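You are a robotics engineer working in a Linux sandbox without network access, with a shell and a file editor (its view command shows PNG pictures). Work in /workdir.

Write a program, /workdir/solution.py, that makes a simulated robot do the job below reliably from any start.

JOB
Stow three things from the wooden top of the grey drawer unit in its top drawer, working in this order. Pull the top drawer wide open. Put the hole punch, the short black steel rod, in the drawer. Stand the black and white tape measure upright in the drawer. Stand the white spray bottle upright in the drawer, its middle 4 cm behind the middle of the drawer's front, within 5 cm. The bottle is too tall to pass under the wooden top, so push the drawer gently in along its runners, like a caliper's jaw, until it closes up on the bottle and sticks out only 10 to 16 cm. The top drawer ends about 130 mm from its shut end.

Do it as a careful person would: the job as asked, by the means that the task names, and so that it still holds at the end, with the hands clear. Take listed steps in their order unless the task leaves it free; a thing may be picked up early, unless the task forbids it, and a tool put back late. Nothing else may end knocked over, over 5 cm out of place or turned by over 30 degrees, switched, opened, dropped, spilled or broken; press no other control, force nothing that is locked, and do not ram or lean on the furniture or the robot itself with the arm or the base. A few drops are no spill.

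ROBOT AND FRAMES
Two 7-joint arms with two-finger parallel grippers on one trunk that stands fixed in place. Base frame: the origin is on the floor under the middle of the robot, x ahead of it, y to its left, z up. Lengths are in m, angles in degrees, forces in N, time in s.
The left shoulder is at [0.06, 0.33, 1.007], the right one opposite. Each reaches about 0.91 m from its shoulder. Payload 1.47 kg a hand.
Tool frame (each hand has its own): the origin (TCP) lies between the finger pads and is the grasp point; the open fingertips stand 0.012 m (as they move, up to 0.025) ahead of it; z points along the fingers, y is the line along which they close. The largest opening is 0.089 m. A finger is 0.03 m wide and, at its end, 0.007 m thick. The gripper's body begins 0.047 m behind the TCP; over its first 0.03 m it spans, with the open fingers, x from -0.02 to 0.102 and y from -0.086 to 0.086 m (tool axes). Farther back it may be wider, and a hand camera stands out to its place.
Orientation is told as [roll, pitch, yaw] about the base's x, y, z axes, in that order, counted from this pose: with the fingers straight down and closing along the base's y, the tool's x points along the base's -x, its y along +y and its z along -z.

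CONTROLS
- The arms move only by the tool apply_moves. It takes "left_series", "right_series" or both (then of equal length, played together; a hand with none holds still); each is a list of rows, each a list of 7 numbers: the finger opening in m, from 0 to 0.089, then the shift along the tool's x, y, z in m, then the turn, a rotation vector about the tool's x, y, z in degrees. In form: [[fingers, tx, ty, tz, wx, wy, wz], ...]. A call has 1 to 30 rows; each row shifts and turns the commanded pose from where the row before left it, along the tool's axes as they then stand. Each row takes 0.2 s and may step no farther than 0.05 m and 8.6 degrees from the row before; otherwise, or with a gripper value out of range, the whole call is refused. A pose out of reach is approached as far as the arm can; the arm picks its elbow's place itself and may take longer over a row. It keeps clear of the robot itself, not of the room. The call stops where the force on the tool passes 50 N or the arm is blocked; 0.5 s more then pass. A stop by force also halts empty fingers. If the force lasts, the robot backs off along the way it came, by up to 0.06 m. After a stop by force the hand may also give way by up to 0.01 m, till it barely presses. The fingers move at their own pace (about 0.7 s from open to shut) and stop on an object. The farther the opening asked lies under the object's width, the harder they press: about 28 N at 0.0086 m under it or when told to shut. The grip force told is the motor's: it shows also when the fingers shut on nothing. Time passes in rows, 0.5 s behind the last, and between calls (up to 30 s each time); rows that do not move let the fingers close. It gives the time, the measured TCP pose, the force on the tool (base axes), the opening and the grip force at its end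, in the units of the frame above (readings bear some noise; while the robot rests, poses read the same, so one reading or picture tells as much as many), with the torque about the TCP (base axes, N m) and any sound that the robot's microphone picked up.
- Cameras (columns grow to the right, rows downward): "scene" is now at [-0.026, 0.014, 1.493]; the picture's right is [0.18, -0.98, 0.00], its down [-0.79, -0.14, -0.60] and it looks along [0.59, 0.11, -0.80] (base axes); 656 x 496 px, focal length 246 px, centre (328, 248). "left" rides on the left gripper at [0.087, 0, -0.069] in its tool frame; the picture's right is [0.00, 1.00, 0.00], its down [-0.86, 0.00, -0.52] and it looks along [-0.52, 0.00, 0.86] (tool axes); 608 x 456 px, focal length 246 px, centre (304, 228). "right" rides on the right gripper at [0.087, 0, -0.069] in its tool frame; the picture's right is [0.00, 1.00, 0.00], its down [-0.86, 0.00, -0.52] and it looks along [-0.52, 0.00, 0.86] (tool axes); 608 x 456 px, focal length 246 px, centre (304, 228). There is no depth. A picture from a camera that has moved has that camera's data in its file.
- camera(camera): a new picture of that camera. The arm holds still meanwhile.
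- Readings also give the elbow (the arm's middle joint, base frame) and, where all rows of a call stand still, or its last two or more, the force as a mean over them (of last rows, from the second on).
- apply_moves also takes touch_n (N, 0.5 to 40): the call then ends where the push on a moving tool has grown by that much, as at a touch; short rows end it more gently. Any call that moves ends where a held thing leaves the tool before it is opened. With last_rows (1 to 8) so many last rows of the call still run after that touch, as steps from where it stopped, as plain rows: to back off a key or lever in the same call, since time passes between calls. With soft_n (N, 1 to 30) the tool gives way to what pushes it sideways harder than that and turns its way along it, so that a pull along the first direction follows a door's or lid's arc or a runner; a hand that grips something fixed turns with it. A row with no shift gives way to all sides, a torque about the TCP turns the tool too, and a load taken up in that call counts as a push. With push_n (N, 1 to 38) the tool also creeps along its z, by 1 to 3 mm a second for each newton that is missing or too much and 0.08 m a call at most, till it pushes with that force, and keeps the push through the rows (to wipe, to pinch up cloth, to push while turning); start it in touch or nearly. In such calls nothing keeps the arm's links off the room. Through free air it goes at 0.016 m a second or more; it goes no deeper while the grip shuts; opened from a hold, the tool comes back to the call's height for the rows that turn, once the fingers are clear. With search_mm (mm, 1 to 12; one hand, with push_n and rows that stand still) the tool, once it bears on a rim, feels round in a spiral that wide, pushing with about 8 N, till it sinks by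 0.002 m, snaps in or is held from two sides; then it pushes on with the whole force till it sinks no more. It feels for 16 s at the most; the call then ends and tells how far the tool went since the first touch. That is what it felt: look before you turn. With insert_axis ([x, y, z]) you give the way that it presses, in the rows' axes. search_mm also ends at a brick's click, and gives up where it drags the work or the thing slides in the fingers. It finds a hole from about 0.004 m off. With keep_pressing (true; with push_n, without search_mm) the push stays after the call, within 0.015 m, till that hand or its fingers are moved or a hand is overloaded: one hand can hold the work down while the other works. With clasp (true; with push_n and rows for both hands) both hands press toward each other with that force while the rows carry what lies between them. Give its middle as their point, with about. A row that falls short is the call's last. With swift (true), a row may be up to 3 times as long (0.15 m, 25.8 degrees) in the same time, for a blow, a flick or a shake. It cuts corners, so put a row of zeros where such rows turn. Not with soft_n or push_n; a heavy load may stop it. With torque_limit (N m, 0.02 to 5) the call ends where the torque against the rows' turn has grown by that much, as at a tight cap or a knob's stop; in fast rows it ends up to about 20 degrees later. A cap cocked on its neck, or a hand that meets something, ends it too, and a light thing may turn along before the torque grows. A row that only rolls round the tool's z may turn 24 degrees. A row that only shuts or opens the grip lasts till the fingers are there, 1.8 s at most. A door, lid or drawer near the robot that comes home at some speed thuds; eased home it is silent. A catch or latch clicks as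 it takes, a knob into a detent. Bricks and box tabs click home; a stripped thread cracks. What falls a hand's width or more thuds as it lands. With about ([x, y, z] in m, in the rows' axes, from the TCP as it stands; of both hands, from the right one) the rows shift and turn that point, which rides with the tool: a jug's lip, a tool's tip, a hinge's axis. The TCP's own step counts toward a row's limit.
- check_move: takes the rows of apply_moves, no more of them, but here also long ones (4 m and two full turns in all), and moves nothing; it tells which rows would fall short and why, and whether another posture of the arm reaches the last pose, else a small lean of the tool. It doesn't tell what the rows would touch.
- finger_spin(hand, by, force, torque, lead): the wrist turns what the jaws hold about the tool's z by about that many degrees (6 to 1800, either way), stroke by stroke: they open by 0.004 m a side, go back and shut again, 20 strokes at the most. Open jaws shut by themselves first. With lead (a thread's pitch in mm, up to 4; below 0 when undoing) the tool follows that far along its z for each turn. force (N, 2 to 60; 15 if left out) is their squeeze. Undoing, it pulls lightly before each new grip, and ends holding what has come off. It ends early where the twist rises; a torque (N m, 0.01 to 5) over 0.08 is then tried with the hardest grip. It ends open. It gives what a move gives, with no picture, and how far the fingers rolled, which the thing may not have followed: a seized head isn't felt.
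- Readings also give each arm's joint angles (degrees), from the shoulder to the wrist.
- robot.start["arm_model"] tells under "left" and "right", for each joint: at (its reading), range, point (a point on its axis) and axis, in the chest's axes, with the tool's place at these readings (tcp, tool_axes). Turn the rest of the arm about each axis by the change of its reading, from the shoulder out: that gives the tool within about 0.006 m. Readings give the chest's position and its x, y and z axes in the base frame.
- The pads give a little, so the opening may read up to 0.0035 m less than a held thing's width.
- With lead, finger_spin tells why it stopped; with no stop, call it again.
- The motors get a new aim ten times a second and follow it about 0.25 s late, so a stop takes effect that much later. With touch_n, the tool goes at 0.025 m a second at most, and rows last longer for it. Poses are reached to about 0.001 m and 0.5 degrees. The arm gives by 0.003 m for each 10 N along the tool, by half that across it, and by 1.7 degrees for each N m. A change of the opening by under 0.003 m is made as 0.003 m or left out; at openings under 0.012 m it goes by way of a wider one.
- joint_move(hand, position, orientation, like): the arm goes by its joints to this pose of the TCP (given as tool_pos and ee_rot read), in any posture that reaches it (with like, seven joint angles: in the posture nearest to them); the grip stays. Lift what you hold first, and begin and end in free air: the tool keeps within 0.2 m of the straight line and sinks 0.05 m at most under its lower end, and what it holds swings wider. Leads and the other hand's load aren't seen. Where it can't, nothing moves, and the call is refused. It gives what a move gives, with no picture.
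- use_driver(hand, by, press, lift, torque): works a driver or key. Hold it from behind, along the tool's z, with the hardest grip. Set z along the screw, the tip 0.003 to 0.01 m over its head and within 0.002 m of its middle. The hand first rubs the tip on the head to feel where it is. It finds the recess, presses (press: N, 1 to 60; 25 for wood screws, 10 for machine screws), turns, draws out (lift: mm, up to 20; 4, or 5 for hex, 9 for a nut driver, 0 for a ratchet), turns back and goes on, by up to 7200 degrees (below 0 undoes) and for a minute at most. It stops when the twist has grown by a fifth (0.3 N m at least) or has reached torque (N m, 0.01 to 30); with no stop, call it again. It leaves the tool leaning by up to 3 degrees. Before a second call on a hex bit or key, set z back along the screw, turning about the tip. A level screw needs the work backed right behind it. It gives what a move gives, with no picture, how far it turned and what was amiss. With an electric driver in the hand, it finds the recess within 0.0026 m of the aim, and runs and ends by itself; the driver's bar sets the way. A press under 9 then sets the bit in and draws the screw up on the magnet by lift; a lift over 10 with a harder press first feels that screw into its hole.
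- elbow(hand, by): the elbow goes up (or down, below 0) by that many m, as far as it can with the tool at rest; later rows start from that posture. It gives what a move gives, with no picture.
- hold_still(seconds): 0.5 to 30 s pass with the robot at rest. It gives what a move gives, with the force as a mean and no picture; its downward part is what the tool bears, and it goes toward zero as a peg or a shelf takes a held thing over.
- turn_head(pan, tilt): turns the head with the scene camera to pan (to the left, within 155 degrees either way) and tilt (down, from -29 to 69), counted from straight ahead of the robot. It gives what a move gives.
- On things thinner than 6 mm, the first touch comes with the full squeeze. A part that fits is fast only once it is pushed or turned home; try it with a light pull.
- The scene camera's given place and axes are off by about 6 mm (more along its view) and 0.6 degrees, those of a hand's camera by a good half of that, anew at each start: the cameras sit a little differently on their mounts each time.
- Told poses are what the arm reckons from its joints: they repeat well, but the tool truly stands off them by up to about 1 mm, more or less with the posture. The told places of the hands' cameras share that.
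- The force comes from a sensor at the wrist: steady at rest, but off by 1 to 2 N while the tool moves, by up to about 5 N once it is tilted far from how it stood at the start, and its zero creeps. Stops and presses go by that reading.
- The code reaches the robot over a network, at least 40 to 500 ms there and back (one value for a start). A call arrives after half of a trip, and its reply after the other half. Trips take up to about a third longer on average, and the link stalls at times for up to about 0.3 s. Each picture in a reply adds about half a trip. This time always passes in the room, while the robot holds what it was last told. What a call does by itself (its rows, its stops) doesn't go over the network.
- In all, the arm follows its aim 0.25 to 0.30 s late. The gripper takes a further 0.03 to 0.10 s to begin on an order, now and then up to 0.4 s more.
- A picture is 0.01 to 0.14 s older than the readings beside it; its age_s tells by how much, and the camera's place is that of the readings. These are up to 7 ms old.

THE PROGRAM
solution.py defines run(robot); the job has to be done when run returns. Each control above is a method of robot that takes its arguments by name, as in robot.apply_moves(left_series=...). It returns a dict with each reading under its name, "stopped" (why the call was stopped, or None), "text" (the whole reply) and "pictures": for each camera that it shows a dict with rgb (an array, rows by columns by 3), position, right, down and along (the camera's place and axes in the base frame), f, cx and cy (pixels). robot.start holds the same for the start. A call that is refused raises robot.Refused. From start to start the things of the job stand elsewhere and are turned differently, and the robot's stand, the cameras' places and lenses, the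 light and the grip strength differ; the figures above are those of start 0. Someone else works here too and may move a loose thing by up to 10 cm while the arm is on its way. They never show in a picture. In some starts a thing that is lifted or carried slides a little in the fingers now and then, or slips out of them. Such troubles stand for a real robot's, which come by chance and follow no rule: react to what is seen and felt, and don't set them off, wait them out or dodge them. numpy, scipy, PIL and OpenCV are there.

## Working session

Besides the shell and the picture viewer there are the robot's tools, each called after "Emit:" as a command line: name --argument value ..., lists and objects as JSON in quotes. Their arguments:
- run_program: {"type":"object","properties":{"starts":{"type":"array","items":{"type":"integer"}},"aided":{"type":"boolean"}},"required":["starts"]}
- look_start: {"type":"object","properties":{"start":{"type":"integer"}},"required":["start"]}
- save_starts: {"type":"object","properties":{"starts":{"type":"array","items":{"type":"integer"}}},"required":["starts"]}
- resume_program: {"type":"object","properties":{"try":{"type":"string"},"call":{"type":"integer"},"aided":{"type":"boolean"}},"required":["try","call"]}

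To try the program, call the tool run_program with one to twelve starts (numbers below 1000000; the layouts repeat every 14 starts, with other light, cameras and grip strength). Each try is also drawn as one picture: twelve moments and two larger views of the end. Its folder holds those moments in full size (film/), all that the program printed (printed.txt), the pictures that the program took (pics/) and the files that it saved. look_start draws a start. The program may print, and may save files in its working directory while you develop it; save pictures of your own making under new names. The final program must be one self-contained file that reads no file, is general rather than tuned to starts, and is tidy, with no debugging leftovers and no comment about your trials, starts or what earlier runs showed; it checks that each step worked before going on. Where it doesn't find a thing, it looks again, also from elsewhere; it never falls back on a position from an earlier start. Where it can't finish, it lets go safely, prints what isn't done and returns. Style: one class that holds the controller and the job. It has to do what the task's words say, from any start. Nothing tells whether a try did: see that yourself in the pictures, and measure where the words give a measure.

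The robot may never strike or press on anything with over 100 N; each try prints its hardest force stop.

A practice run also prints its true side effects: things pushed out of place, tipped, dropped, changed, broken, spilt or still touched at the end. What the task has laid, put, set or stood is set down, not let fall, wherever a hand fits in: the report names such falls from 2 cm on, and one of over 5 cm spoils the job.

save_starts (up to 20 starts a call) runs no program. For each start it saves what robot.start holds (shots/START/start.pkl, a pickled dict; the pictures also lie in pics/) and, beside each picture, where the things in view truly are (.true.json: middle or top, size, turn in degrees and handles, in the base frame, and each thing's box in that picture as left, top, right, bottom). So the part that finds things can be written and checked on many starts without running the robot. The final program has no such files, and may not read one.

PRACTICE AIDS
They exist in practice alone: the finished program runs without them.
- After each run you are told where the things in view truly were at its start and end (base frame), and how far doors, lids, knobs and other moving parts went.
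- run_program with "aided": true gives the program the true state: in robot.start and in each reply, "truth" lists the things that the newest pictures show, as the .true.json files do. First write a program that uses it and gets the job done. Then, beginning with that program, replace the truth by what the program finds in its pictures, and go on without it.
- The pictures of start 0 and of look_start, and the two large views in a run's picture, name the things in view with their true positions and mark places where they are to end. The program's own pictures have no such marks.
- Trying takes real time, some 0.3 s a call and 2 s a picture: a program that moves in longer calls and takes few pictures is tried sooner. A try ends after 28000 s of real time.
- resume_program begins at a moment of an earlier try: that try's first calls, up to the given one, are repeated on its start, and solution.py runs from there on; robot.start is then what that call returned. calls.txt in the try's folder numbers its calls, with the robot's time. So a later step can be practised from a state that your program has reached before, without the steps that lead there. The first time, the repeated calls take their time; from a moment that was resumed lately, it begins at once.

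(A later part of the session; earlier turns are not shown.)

```bash
cd /workdir/dev; ls -la; wc -l stow.py; sed -n 1,450p stow.py
```

```text
total 106220
drwxr-xr-x 2 agent agent      4096 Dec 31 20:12 .
drwxr-xr-x 7 agent agent      4096 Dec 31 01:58 ..
-rw-r--r-- 1 agent agent      6519 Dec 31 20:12 aid.py
-rw-r--r-- 1 agent agent      1165 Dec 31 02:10 c1.py
-rw-r--r-- 1 agent agent       878 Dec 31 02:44 d1.py
-rw-r--r-- 1 agent agent       519 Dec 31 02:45 d2.py
-rw-r--r-- 1 agent agent       614 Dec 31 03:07 d3.py
-rw-r--r-- 1 agent agent      1311 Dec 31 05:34 drop.py
-rw-r--r-- 1 agent agent      1324 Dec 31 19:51 droptape.py
-rw-r--r-- 1 agent agent       605 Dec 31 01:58 e1.py
-rw-r--r-- 1 agent agent       956 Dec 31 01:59 e2.py
-rw-r--r-- 1 agent agent      1221 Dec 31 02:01 e3.py
-rw-r--r-- 1 agent agent      1139 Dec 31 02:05 e4.py
-rw-r--r-- 1 agent agent       402 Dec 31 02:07 e5.py
-rw-r--r-- 1 agent agent      1013 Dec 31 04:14 f1.py
-rw-r--r-- 1 agent agent      1259 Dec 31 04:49 f2.py
-rw-r--r-- 1 agent agent       411 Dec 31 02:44 fake.py
-rw-r--r-- 1 agent agent       751 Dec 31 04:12 g1.py
-rw-r--r-- 1 agent agent      1860 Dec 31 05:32 i1.py
-rw-r--r-- 1 agent agent      2589 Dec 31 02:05 lib0.py
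-rw-r--r-- 1 agent agent       907 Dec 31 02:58 logs.py
-rw-r--r-- 1 agent agent       804 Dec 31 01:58 mont.py
-rw-r--r-- 1 agent agent       402 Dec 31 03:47 p1.py
-rw-r--r-- 1 agent agent       694 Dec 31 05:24 p2.py
-rw-r--r-- 1 agent agent      1447 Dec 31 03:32 pv.py
-rw-r--r-- 1 agent agent       815 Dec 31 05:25 r1.py
-rw-r--r-- 1 agent agent       918 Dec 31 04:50 res1.py
-rw-r--r-- 1 agent agent       523 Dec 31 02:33 s1.py
-rw-r--r-- 1 agent agent      2028 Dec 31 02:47 s2.py
-rw-r--r-- 1 agent agent       742 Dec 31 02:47 s3.py
-rw-r--r-- 1 agent agent       777 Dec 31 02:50 s4.py
-rw-r--r-- 1 agent agent       693 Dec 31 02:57 s5.py
-rw-r--r-- 1 agent agent       732 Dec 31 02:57 s6.py
-rw-r--r-- 1 agent agent      1307 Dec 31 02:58 s7.py
-rw-r--r-- 1 agent agent      1195 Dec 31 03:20 sh.py
-rwxr-xr-x 1 agent agent       217 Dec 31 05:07 sm.sh
-rw-r--r-- 1 agent agent     70919 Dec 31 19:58 stow.py
-rw-r--r-- 1 agent agent     29462 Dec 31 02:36 stow_v1.py
-rw-r--r-- 1 agent agent     48043 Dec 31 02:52 stow_v2.py
-rw-r--r-- 1 agent agent     51672 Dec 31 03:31 stow_v3.py
-rw-r--r-- 1 agent agent     58786 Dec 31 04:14 stow_v4.py
-rw-r--r-- 1 agent agent     63751 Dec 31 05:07 stow_v5.py
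-rw-r--r-- 1 agent agent     66787 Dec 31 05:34 stow_v6.py
-rw-r--r-- 1 agent agent       798 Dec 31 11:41 t1.py
-rw-r--r-- 1 agent agent       929 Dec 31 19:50 t10.py
-rw-r--r-- 1 agent agent      2806 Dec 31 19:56 t11.py
-rw-r--r-- 1 agent agent       263 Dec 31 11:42 t2.py
-rw-r--r-- 1 agent agent       456 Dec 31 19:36 t3.py
-rw-r--r-- 1 agent agent       798 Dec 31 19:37 t4.py
-rw-r--r-- 1 agent agent      1788 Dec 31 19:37 t5.py
-rw-r--r-- 1 agent agent      3354 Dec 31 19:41 t6.py
-rw-r--r-- 1 agent agent       620 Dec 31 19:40 t7.py
-rw-r--r-- 1 agent agent       956 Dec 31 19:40 t8.py
-rw-r--r-- 1 agent agent      1911 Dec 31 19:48 t9.py
-rw-r--r-- 1 agent agent 108121522 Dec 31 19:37 tape_eps.pkl
-rw-r--r-- 1 agent agent      1978 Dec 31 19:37 td.py
-rw-r--r-- 1 agent agent       705 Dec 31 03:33 u1.py
-rw-r--r-- 1 agent agent       404 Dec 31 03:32 u2.py
-rw-r--r-- 1 agent agent       378 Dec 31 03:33 u3.py
-rw-r--r-- 1 agent agent       293 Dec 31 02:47 v1.py
-rw-r--r-- 1 agent agent       320 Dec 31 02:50 v2.py
-rw-r--r-- 1 agent agent       839 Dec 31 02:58 v3.py
-rw-r--r-- 1 agent agent       898 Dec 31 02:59 v4.py
-rw-r--r-- 1 agent agent       763 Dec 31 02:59 v5.py
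-rw-r--r-- 1 agent agent       972 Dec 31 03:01 v6.py
-rw-r--r-- 1 agent agent      1577 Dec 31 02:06 vz.py
1317 stow.py
"""Stow a hole punch, a tape measure and a spray bottle in the top drawer of a drawer unit.

Things are found by drawing simple models of them into the pictures and moving each model till its colours fit.
Moves are planned against boxes and balls that bound the furniture, the things and the arms. After every step
the robot looks again and takes up the first step that does not hold.

Poses are 4 x 4 matrices in the frame of the unit: its origin is the middle of the wooden top's upper front edge,
x points into the unit, y to the left and z up. Lengths are in m, angles in degrees, forces in N.
"""
import collections
import functools
import itertools

import cv2
import numpy as np
from numpy.linalg import inv, norm
from scipy.spatial.transform import Rotation


# ---- Geometry ----

def shift(x=0.0, y=0.0, z=0.0):
    pose = np.eye(4)
    pose[:3, 3] = x, y, z
    return pose


def turn(axis, degrees):
    i, j = {"x": (1, 2), "y": (2, 0), "z": (0, 1)}[axis]
    pose = np.eye(4)
    pose[i, i] = pose[j, j] = np.cos(np.radians(degrees))
    pose[j, i] = np.sin(np.radians(degrees))
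    pose[i, j] = -pose[j, i]
    return pose


def aim(position, heading=0.0, tilt=0.0, roll=0.0):
    """Tool pose whose fingers lean by tilt from straight down toward heading."""
    down = np.diag([-1.0, 1.0, -1.0, 1.0])
    return shift(*position) @ turn("z", heading) @ turn("y", -tilt) @ down @ turn("z", roll)


def carry_points(poses, points):
    return points @ np.swapaxes(poses[..., :3, :3], -1, -2) + poses[..., None, :3, 3]


def apart(a, b):
    """Distance and angle between poses."""
    cosine = (np.sum(a[..., :3, :3] * b[..., :3, :3], axis=(-1, -2)) - 1) / 2
    return norm(a[..., :3, 3] - b[..., :3, 3], axis=-1), np.degrees(np.arccos(np.clip(cosine, -1, 1)))


def direction(vectors):
    return vectors / np.maximum(norm(vectors, axis=-1, keepdims=True), 1e-9)


def dot(a, b):
    return np.sum(a * b, axis=-1)


def across(vectors, normal):
    """Directions of the vectors' parts that are square to normal."""
    return direction(vectors - normal * dot(vectors, normal)[..., None])


def angle_between(a, b):
    return np.degrees(np.arccos(np.clip(dot(a, b), -1, 1)))


def block(low, high, pose=np.eye(4), margin=0.0):
    """Box as its middle's pose and its half sizes."""
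    low, high = np.array(low, float), np.array(high, float)
    return pose @ shift(*(low + high) / 2), (high - low) / 2 + margin


def lattice(*axes):
    return np.array(list(itertools.product(*axes)), float)


def rings(*sections):
    """Points round a body whose sections (z, half length, half width) are ovals."""
    angles = np.linspace(0, 2 * np.pi, 16, endpoint=False)
    return np.array([(a * np.cos(t), b * np.sin(t), z) for z, a, b in sections for t in angles])


def slab(outline, *ys):
    """Points of a plate with this outline (x, z) between the given y."""
    return np.array([(x, y, z) for x, z in outline for y in ys])


def arc(radius, height, degrees):
    return [(radius * np.cos(t), height + radius * np.sin(t)) for t in np.radians(np.arange(0, degrees + 1, 20))]


def ramp(values, low, high):
    return np.clip((values - low) / (high - low), 0, 1)


def square(radius):
    return np.ones((2 * int(radius) + 1,) * 2, np.uint8)


def first(entry):
    return entry[0]


def climb(score, state, moves, rounds):
    """Pattern search: make any move that raises the score, with ever smaller steps."""
    best, size = score(state), 1.0
    for _ in range(60):
        before = best
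        for move, sign in itertools.product(moves, (1, -1)):
            trial = move(state, sign * size)
            value = score(trial)
            if value > best:
                best, state = value, trial
        if best == before:
            size /= 2
            if size < 0.5 ** rounds:
                break
    return best, state


# ---- The robot and the drawer unit ----

HANDS = {"left": 1, "right": -1}
CAMERAS = (*HANDS, "scene")
OPEN = 0.088
CAMERA_PLACE = (0.087, 0, -0.069)
UPPER_ARM, FOREARM, WRIST_OFFSET, HAND_LENGTH = 0.298, 0.351, 0.076, 0.247
STAND_EDGE = 0.16
PARKED_JOINTS = [0, -50, -16, 123, 12, 93, 122]

TOP_HEIGHT, TOP_DEPTH, TOP_HALF_WIDTH, TOP_THICKNESS = 0.9, 0.598, 0.308, 0.021
FRONT_FACE, FRONT_THICKNESS, FRONT_TOP = 0.028, 0.032, -0.029
HANDLE_LEVEL, FLOOR_LEVEL, WALL_TOP, INNER_HALF_WIDTH = -0.0955, -0.135, -0.058, 0.257
TOP_POINTS = lattice(np.linspace(0, TOP_DEPTH, 12), np.linspace(-1, 1, 12) * TOP_HALF_WIDTH, (-TOP_THICKNESS, 0))
WORK_DEPTH = 0.4

BOTTLE_SETBACK, LIFT, TRIES = 0.04, 0.025, 10
YAWS = range(0, 360, 15)


# ---- The things ----

PUNCH, TAPE, BOTTLE = "hole punch", "tape measure", "spray bottle"

# What a pixel counts for a part's paint, by what lies behind the part and by what the pixel shows: wood, white,
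# black, orange, a thin dark streak, and more light than its neighbours. The margin round a thing is bare, unlike
# that round a shadow.
PAINTS = BLANK, WHITE, BLACK, ORANGE, PRINTED, DISC, MARGIN, STREAK, STREAK_MARGIN = range(9)
EVIDENCE = {
    "room": {WHITE: (-0.5, 0, -0.3, -0.5, 0, 0), ORANGE: (-1, -1, -1, 3, 0, 0)},
    "top": {WHITE: (-1, 1, 0.3, 0, 0, 0), ORANGE: (-1, -1, -1, 3, 0, 0), PRINTED: (-0.3, 1, 0.7, 1, 0, 0),
            BLACK: (-1, 0.4, 1, -1, 0, -1), DISC: (-0.6, 1, 0.6, 0, 0, 1), MARGIN: (0, -0.4, -0.4, 0, 0, 0),
            STREAK: (-0.2, 0.3, 0, -1, 1.2, 0), STREAK_MARGIN: (0, -0.2, -0.2, 0, -0.5, 0)},
    "drawer": {WHITE: (-0.5, 0, -0.3, 0, 0, 0), ORANGE: (0, -1, -1, 3, 0, 0), PRINTED: (0.6, 0, 0, 1, 0, 0),
               BLACK: (-0.5, -0.35, 0.3, -1, 0, -3), DISC: (0, 0, 0, 0, 0, 1.5), MARGIN: (0, 0, -0.3, 0, 0, 0),
               STREAK: (-1, -0.2, -0.2, -1, 1.2, 0), STREAK_MARGIN: (0, 0, 0, 0, -0.5, 0)},
}


def make_grip(pose, width, gap, cost, skew=0):
    """A way to take a thing: the tool's pose on it, its width there and the opening that goes over it.

    A thing that is taken askew turns to the jaws as they shut."""
    return {"pose": turn("z", skew) @ pose, "width": width, "gap": gap, "cost": cost, "skew": skew}


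def on_head(heading, tilt, roll):
    """Tool pose whose fingertips are on the bottle's axis and just clear of its collar."""
    sine, cosine = np.sin(np.radians(tilt)), np.cos(np.radians(tilt))
    return turn("z", heading) @ aim((-0.015 * sine, 0, 0.2295 + 0.0256 * cosine + 0.015 * sine), 0, tilt, roll)


def tipped(lean):
    """Pose of the bottle when it leans by this angle over a long edge of its base."""
    edge = shift(y=-np.copysign(0.028, lean))
    return edge @ turn("x", lean) @ inv(edge)


def lean_of(pose):
    return np.degrees(np.arctan2(pose[2, 1], pose[2, 2]))


ROD = rings((-0.047, 0.6, 0.6), (-0.03, 1, 1), (0.047, 1, 1))[:, ::-1]
CASE = slab(arc(0.036, -0.002, 180) + [(-0.0355, -0.034), (0.0355, -0.034)], -0.013, 0.013)
ROD_MIDDLE, CASE_MIDDLE = (0, 0, 0.006), (0, 0, 0.0335)
ON_A_FACE = [shift(z=0.016) @ turn("x", side) @ inv(shift(*CASE_MIDDLE)) for side in (90, -90)]
ON_THE_RIM = [shift(z=0.0345) @ turn("y", roll) @ inv(shift(*CASE_MIDDLE)) for roll in (98, 130, 165)]

# A thing's frame lies in the middle of its underside, x along its length. "boxes" and "balls" bound it. "rests"
# are the ways it can stand or lie. "parts" and "margin" are painted convex bodies, and "mark" is the paint, middle
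# and radius of its most telling part. To count as seen it needs the "least score" (from afar, from close by) and,
# from close by, the "least agreement" (on the top, in the drawer).
THINGS = {
    PUNCH: {
        "boxes": [((-0.048, -0.008, 0), (0.048, 0.008, 0.015))],
        "balls": [(x, 0, 0.008, 0.008) for x in np.linspace(-0.042, 0.042, 7)],
        "grips": [make_grip(aim(ROD_MIDDLE, heading, tilt, roll), 0.012, 0.042, tilt / 25 + abs(skew) / 10, skew)
                  for heading in (0, 180) for skew in (0, -20, 20)
                  for tilt in range(0, 41, 10) for roll in (0, 180) if tilt or not heading],
        "rests": [np.eye(4)],
        "parts": [(STREAK, ROD * (1, 0.005, 0.005) + ROD_MIDDLE)],
        "margin": [(STREAK_MARGIN, lattice((-0.065, 0.065), (-0.024, 0.024), (0,)) + ROD_MIDDLE),
                   (BLANK, ROD * (1.1, 0.011, 0.011) + ROD_MIDDLE)],
        "mark": (STREAK, ROD_MIDDLE, 0.006),
        "least score": (12, 2.5),
        "least agreement": (0.4, 0.4),
    },
    TAPE: {
        "boxes": [((-0.036, -0.016, 0), (0.036, 0.016, 0.067))],
        "balls": [(x, 0, z, 0.017) for x in (-0.022, 0, 0.022) for z in (0.017, 0.05)],
        "grips": [
            *(make_grip(aim((0, 0, height), heading + side, tilt, roll), width, gap, cost + tilt / 60)
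              for heading, height, width, gap, cost in ((0, 0.035, 0.032, 0.077, 0), (90, 0.03, 0.072, OPEN, 1.5))
              for side in (0, 180) for tilt in range(0, 181, 10) for roll in (0, 180) if tilt or not side),
            *(make_grip(shift(*CASE_MIDDLE) @ turn("x", side) @ aim((0, 0, 0), heading, tilt, roll), 0.067, OPEN,
                        2 + tilt / 60)
              for side in (90, -90) for heading in (0, 180) for tilt in (0, 20, 40) for roll in (0, 180))],
        "rests": [np.eye(4), *ON_A_FACE],
        "parts": [(BLACK, CASE + CASE_MIDDLE), *((DISC, slab(arc(0.027, 0.033, 340), y)) for y in (-0.015, 0.015))],
        "margin": [(MARGIN, CASE * (1.5, 2, 1.5) + CASE_MIDDLE), (BLANK, CASE * (1.15, 1.3, 1.15) + CASE_MIDDLE)],
        "mark": (BLACK, CASE_MIDDLE, 0.02),
        "least score": (22, 3),
        "least agreement": (0.35, 0.25),
    },
    BOTTLE: {
        "boxes": [((-0.055, -0.032, 0), (0.055, 0.032, 0.13)), ((-0.04, -0.027, 0.13), (0.04, 0.027, 0.195)),
                  ((-0.062, -0.019, 0.195), (0.044, 0.019, 0.272))],
        "balls": [*((x, 0, z, 0.029) for x in (-0.025, 0.025) for z in (0.029, 0.07, 0.11)),
                  (0, 0, 0.16, 0.025), (0, 0, 0.2, 0.02), (-0.04, 0, 0.21, 0.012),
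                  *((x, 0, 0.25, 0.02) for x in (-0.042, -0.01, 0.024))],
        "grips": [
            *(make_grip(on_head(heading, tilt, roll), 0.027, 0.072, tilt / 45 + abs(skew) / 12, skew)
              for heading in (0, 180) for skew in (0, -20, 20)
              for tilt in range(0, 81, 10) for roll in (0, 180) if tilt or heading),
            *(make_grip(aim((0, 0, 0.19), 180 + side, tilt, roll) @ shift(z=-0.008), 0.031, 0.076, 4 + abs(side) / 50)
              for side in (0, -25, 25, -50, 50) for tilt in (65, 80, 90) for roll in (0, 180))],
        "rests": [np.eye(4), *(tipped(side * lean) for lean in (90, 82, 75, 67, 58, 47, 30) for side in (1, -1))],
        "parts": [(PRINTED, rings((0.002, 0.051, 0.028), (0.1, 0.052, 0.029))),
                  (WHITE, rings((0.1, 0.052, 0.029), (0.135, 0.038, 0.023))),
                  (WHITE, rings((0.135, 0.038, 0.023), (0.172, 0.014, 0.013))),
                  (WHITE, rings((0.172, 0.013, 0.013), (0.205, 0.013, 0.013))),
                  (ORANGE, rings((0.205, 0.0155, 0.0155), (0.225, 0.0155, 0.0155))),
                  (ORANGE, rings((0.225, 0.01, 0.01), (0.236, 0.01, 0.01))),
                  (WHITE, slab([(-0.044, 0.242), (-0.044, 0.268), (0.03, 0.269), (0.04, 0.24), (0, 0.236)],
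                               -0.013, 0.013)),
                  (ORANGE, lattice((-0.058, -0.044), (-0.009, 0.009), (0.246, 0.264))),
                  (ORANGE, slab([(-0.046, 0.198), (-0.041, 0.198), (-0.028, 0.24), (-0.04, 0.242)], -0.006, 0.006))],
        "margin": [],
        "mark": (ORANGE, (0, 0, 0.22), 0.012),
        "least score": (45, 8),
        "least agreement": (0.55, 0.2),
    },
}


class Stower:
    """The controller and the job."""

    def __init__(self, robot):
        self.robot = robot
        self.state = dict(robot.start)
        self.jaws = {hand: OPEN for hand in HANDS}
        self.unit, self.unit_touched = np.eye(4), False
        self.opening, self.ajar = 0.0, False
        self.places, self.set_down, self.studied = {}, set(), set()
        self.held, self.tare = None, 0.0
        self.tries, self.misses = collections.Counter(), collections.defaultdict(list)
        self.wood_tones = {camera: (0.22, -0.38) for camera in CAMERAS}
        self.offsets = {camera: np.zeros(2) for camera in CAMERAS}

    # ---- Moving the arms ----

    def call(self, control, **arguments):
        try:
            reply = getattr(self.robot, control)(**arguments)
        except self.robot.Refused as refusal:
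            raise RuntimeError(f"{control} was refused ({refusal})") from None
        self.state.update(reply)
        return reply

    def tool(self, hand):
        roll, pitch, yaw = self.state[f"{hand}_ee_rot"]
        pose = turn("z", yaw) @ turn("y", pitch) @ turn("x", roll) @ aim((0, 0, 0))
        return inv(self.unit) @ shift(*self.state[f"{hand}_tool_pos"]) @ pose

    def width(self, hand):
        return self.state[f"{hand}_gripper_width"]

    def weight(self, hand):
        return -self.state[f"{hand}_force"][2]

    def rows(self, hand, path, stride, swing):
        """Rows that take the tool through the poses of path."""
        rows, here = [], self.tool(hand)
        for there in path:
            offset = there[:3, 3] - here[:3, 3]
            rotation = Rotation.from_matrix(here[:3, :3].T @ there[:3, :3]).as_rotvec()
            count = int(max(norm(offset) / stride, np.degrees(norm(rotation)) / swing)) + 1
            for k in range(count):
                axes = here[:3, :3] @ Rotation.from_rotvec(rotation * k / count).as_matrix()
                rows.append([self.jaws[hand], *(axes.T @ offset / count).tolist(),
                             *np.degrees(rotation / count).tolist()])
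            here = there
        return rows

    def reachable(self, hand, path):
        try:
            reply = self.robot.check_move(**{f"{hand}_series": self.rows(hand, path, 1.0, 180)})
        except self.robot.Refused:
            return False
        return "fall short" not in reply["text"]

    def glide(self, hand, path, stride=0.035, swing=8.0, **options):
        """Follow path; returns why the arm stopped early, or None."""
        rows = self.rows(hand, path, stride, swing)
        for begin in range(0, len(rows), 30):
            stopped = self.call("apply_moves", **{f"{hand}_series": rows[begin:begin + 30]}, **options)["stopped"]
            if stopped:
                return stopped
        return None

    def move(self, hand, path, **options):
        """Follow path to its end, or raise."""
        stopped = self.glide(hand, path, **options)
        distance, angle = apart(self.tool(hand), path[-1])
        if stopped or distance > 0.012 or angle > 5:
            raise RuntimeError(f"the {hand} hand did not arrive: {(stopped or 'out of reach').split(';')[0]}")

    def feel(self, hand, goal, newtons=3.0):
        """Go toward goal until the tool meets something; tells whether it did."""
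        return bool(self.glide(hand, [goal], 0.005, touch_n=newtons))

    def set_jaws(self, hand, width, **options):
        self.jaws[hand] = float(width)
        self.call("apply_moves", **{f"{hand}_series": [[self.jaws[hand], 0, 0, 0, 0, 0, 0]] * 2}, **options)
        return self.width(hand)

    def travel(self, hand, goal):
        """Go to goal by a clear route; False if there is none."""
        for path in self.routes(hand, self.tool(hand), goal, self.jaws[hand]):
            if self.reachable(hand, path):
                self.move(hand, path)
                return True
        return False

    def parking(self, hand):
        """Pose beside the drawer, out of the head's view, from which the hand's camera sees the top."""
        side = HANDS[hand]
        return inv(self.unit) @ aim((0.3, 0.38 * side, 1.2), -45 * side, 28)

    def parked(self, hand):
        distance, angle = apart(self.tool(hand), self.parking(hand))
        return distance < 0.02 and angle < 8

    def park(self, but=None):
        """Park the hands, except the one named, each in its usual posture."""
        for hand in HANDS:
            if hand == but or self.parked(hand):
                continue
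            self.jaws[hand] = OPEN
            if not self.travel(hand, self.parking(hand)):
                self.feel(hand, shift(z=max(0.02, 0.35 - self.tool(hand)[2, 3])) @ self.tool(hand), 10)
            twisted = np.abs(np.subtract(self.state[f"{hand}_joint angles"], PARKED_JOINTS)).max() > 25
            if twisted or not self.parked(hand):
                pose = self.unit @ self.parking(hand) @ inv(aim((0, 0, 0)))
                self.call("joint_move", hand=hand, position=pose[:3, 3].tolist(), like=PARKED_JOINTS,
                          orientation=Rotation.from_matrix(pose[:3, :3]).as_euler("xyz", degrees=True).tolist())

    # ---- The robot's shape and the room's ----

    @staticmethod
    def fingertip(width):
        """How far the fingertips stand ahead of the TCP at this opening."""
        return np.sqrt(0.055 ** 2 - (width / 2 - 0.008) ** 2) - 0.0294

    def hand_balls(self, width):
        """Spheres (x, y, z, radius) that cover the hand, in the tool frame."""
        tip, half = self.fingertip(width), width / 2
        side = [(x, half + 0.004, tip - 0.004, 0.004) for x in (-0.012, 0, 0.012)]
        side += [(x, half + 0.007, tip - back, 0.008) for x in (-0.009, 0.009) for back in (0.018, 0.034)]
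        side += [(0, half + 0.014, tip - 0.052, 0.015), (0, 0.041 + 0.4 * width, -0.045 - 0.3 * width, 0.015),
                 (-0.01, 0.04, -0.06, 0.015), (0.02, 0.04, -0.06, 0.015),
                 (0.005, 0.024, -0.08, 0.035), (0.003, 0.018, -0.115, 0.04), (0, 0.014, -0.15, 0.042)]
        middle = [(-0.044, 0, -0.097, 0.026), (0.087, 0, -0.078, 0.028), (0.055, 0, -0.1, 0.016),
                  (0, 0, -0.19, 0.046), (0, 0, -0.23, 0.046), (0, 0, -0.27, 0.046)]
        return np.array(side + [(x, -y, z, r) for x, y, z, r in side] + middle)

    def from_base(self, point):
        return carry_points(inv(self.unit), np.array([point]))[0]

    def shoulder(self, hand):
        start = self.robot.start
        return self.from_base(np.add(start["arm_model"][hand]["point"][1], start["chest position"]))

    def posture(self, hand, poses):
        """Wrist, elbow, the last joint's angle from its stop, and the cost of the arm's strain."""
        shoulder, axis = self.shoulder(hand), poses[..., :3, 2]
        heel = poses[..., :3, 3] - HAND_LENGTH * axis
        span = norm(heel + WRIST_OFFSET * across(shoulder - heel, axis) - shoulder, axis=-1)
        elbow = shoulder + (0, 0, 0.1)
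        for _ in range(3):
            crank = across(elbow - heel, axis)
            wrist = heel + WRIST_OFFSET * crank
            line, length = direction(wrist - shoulder), norm(wrist - shoulder, axis=-1, keepdims=True)
            along = np.clip((length ** 2 + UPPER_ARM ** 2 - FOREARM ** 2) / (2 * length), -UPPER_ARM, UPPER_ARM)
            elbow = shoulder + along * line + np.sqrt(UPPER_ARM ** 2 - along ** 2) * across(np.eye(3)[2], line)
        twist = np.degrees(np.arctan2(dot(crank, poses[..., :3, 1]), dot(crank, poses[..., :3, 0]))) % 360
        forearm = direction(wrist - elbow)
        bend = angle_between(direction(heel - elbow), axis)
        roll = angle_between(across(axis, forearm), across(shoulder - elbow, forearm))
        strain = (np.maximum(span - 0.6, 0) / 0.03 + np.maximum(0.3 - span, 0) / 0.05
                  + np.maximum(np.abs(twist - 180) - 135, 0) / 20
                  + np.maximum(25 - bend, 0) / 15 + np.maximum(bend - 125, 0) / 20
                  + np.maximum(roll - 75, 0) / 20)
        return wrist, elbow, twist, np.where((span > 0.643) | (span < 0.2), np.inf, strain)

    def inner_face(self):
        return FRONT_FACE + FRONT_THICKNESS - self.opening

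    def obstacles(self, hand, ignore):
        """Boxes to keep off; the first two are the faces that things stand on."""
        face, inner = FRONT_FACE - self.opening, self.inner_face()
        top = block((0, -TOP_HALF_WIDTH, -TOP_THICKNESS), (TOP_DEPTH, TOP_HALF_WIDTH, 0))
        floor = block((inner, -0.27, -0.17), (0.1, 0.27, FLOOR_LEVEL))
        sides = [block((inner, y - 0.012, -0.17), (0.1, y + 0.012, WALL_TOP + 0.005))
                 for y in (-INNER_HALF_WIDTH - 0.01, INNER_HALF_WIDTH + 0.01)]
        body = block((FRONT_FACE, -0.29, -TOP_HEIGHT), (TOP_DEPTH, 0.29, -TOP_THICKNESS))
        shelves = block((0.12, -2, -TOP_HEIGHT), (1, -0.37, 1.5))
        walls = [block((TOP_DEPTH, -2, -TOP_HEIGHT), (1, 2, 1.5)), block((-2, 0.74, -TOP_HEIGHT), (1, 2, 1.5))]
        other_hand = block((-0.07, -0.07, -0.32), (0.11, 0.07, 0.02), self.tool("left" if hand == "right" else "right"))
        boxes = [top, floor, *sides, body, shelves, *walls, other_hand]
        if "front" not in ignore:
            boxes += [block((face, -0.3, -0.175), (inner, 0.3, FRONT_TOP)),
                      block((face - 0.028, -0.05, HANDLE_LEVEL - 0.02), (face, 0.05, HANDLE_LEVEL + 0.02))]
        if "back" not in ignore:
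            boxes.append(block((WORK_DEPTH, -TOP_HALF_WIDTH, 0), (TOP_DEPTH, TOP_HALF_WIDTH, 0.065)))
        for name, pose in self.places.items():
            if name not in ignore:
                boxes += [block(low, high, pose, 0.003) for low, high in THINGS[name]["boxes"]]
        return boxes

    def clearance(self, hand, poses, width, ignore=(), load=None):
        """Least gaps of arm, hand and load to the standing faces and to all else; the arm's twist and strain."""
        balls = self.hand_balls(width)
        if load:
            name, in_hand = load
            cover = np.array(THINGS[name]["balls"])
```

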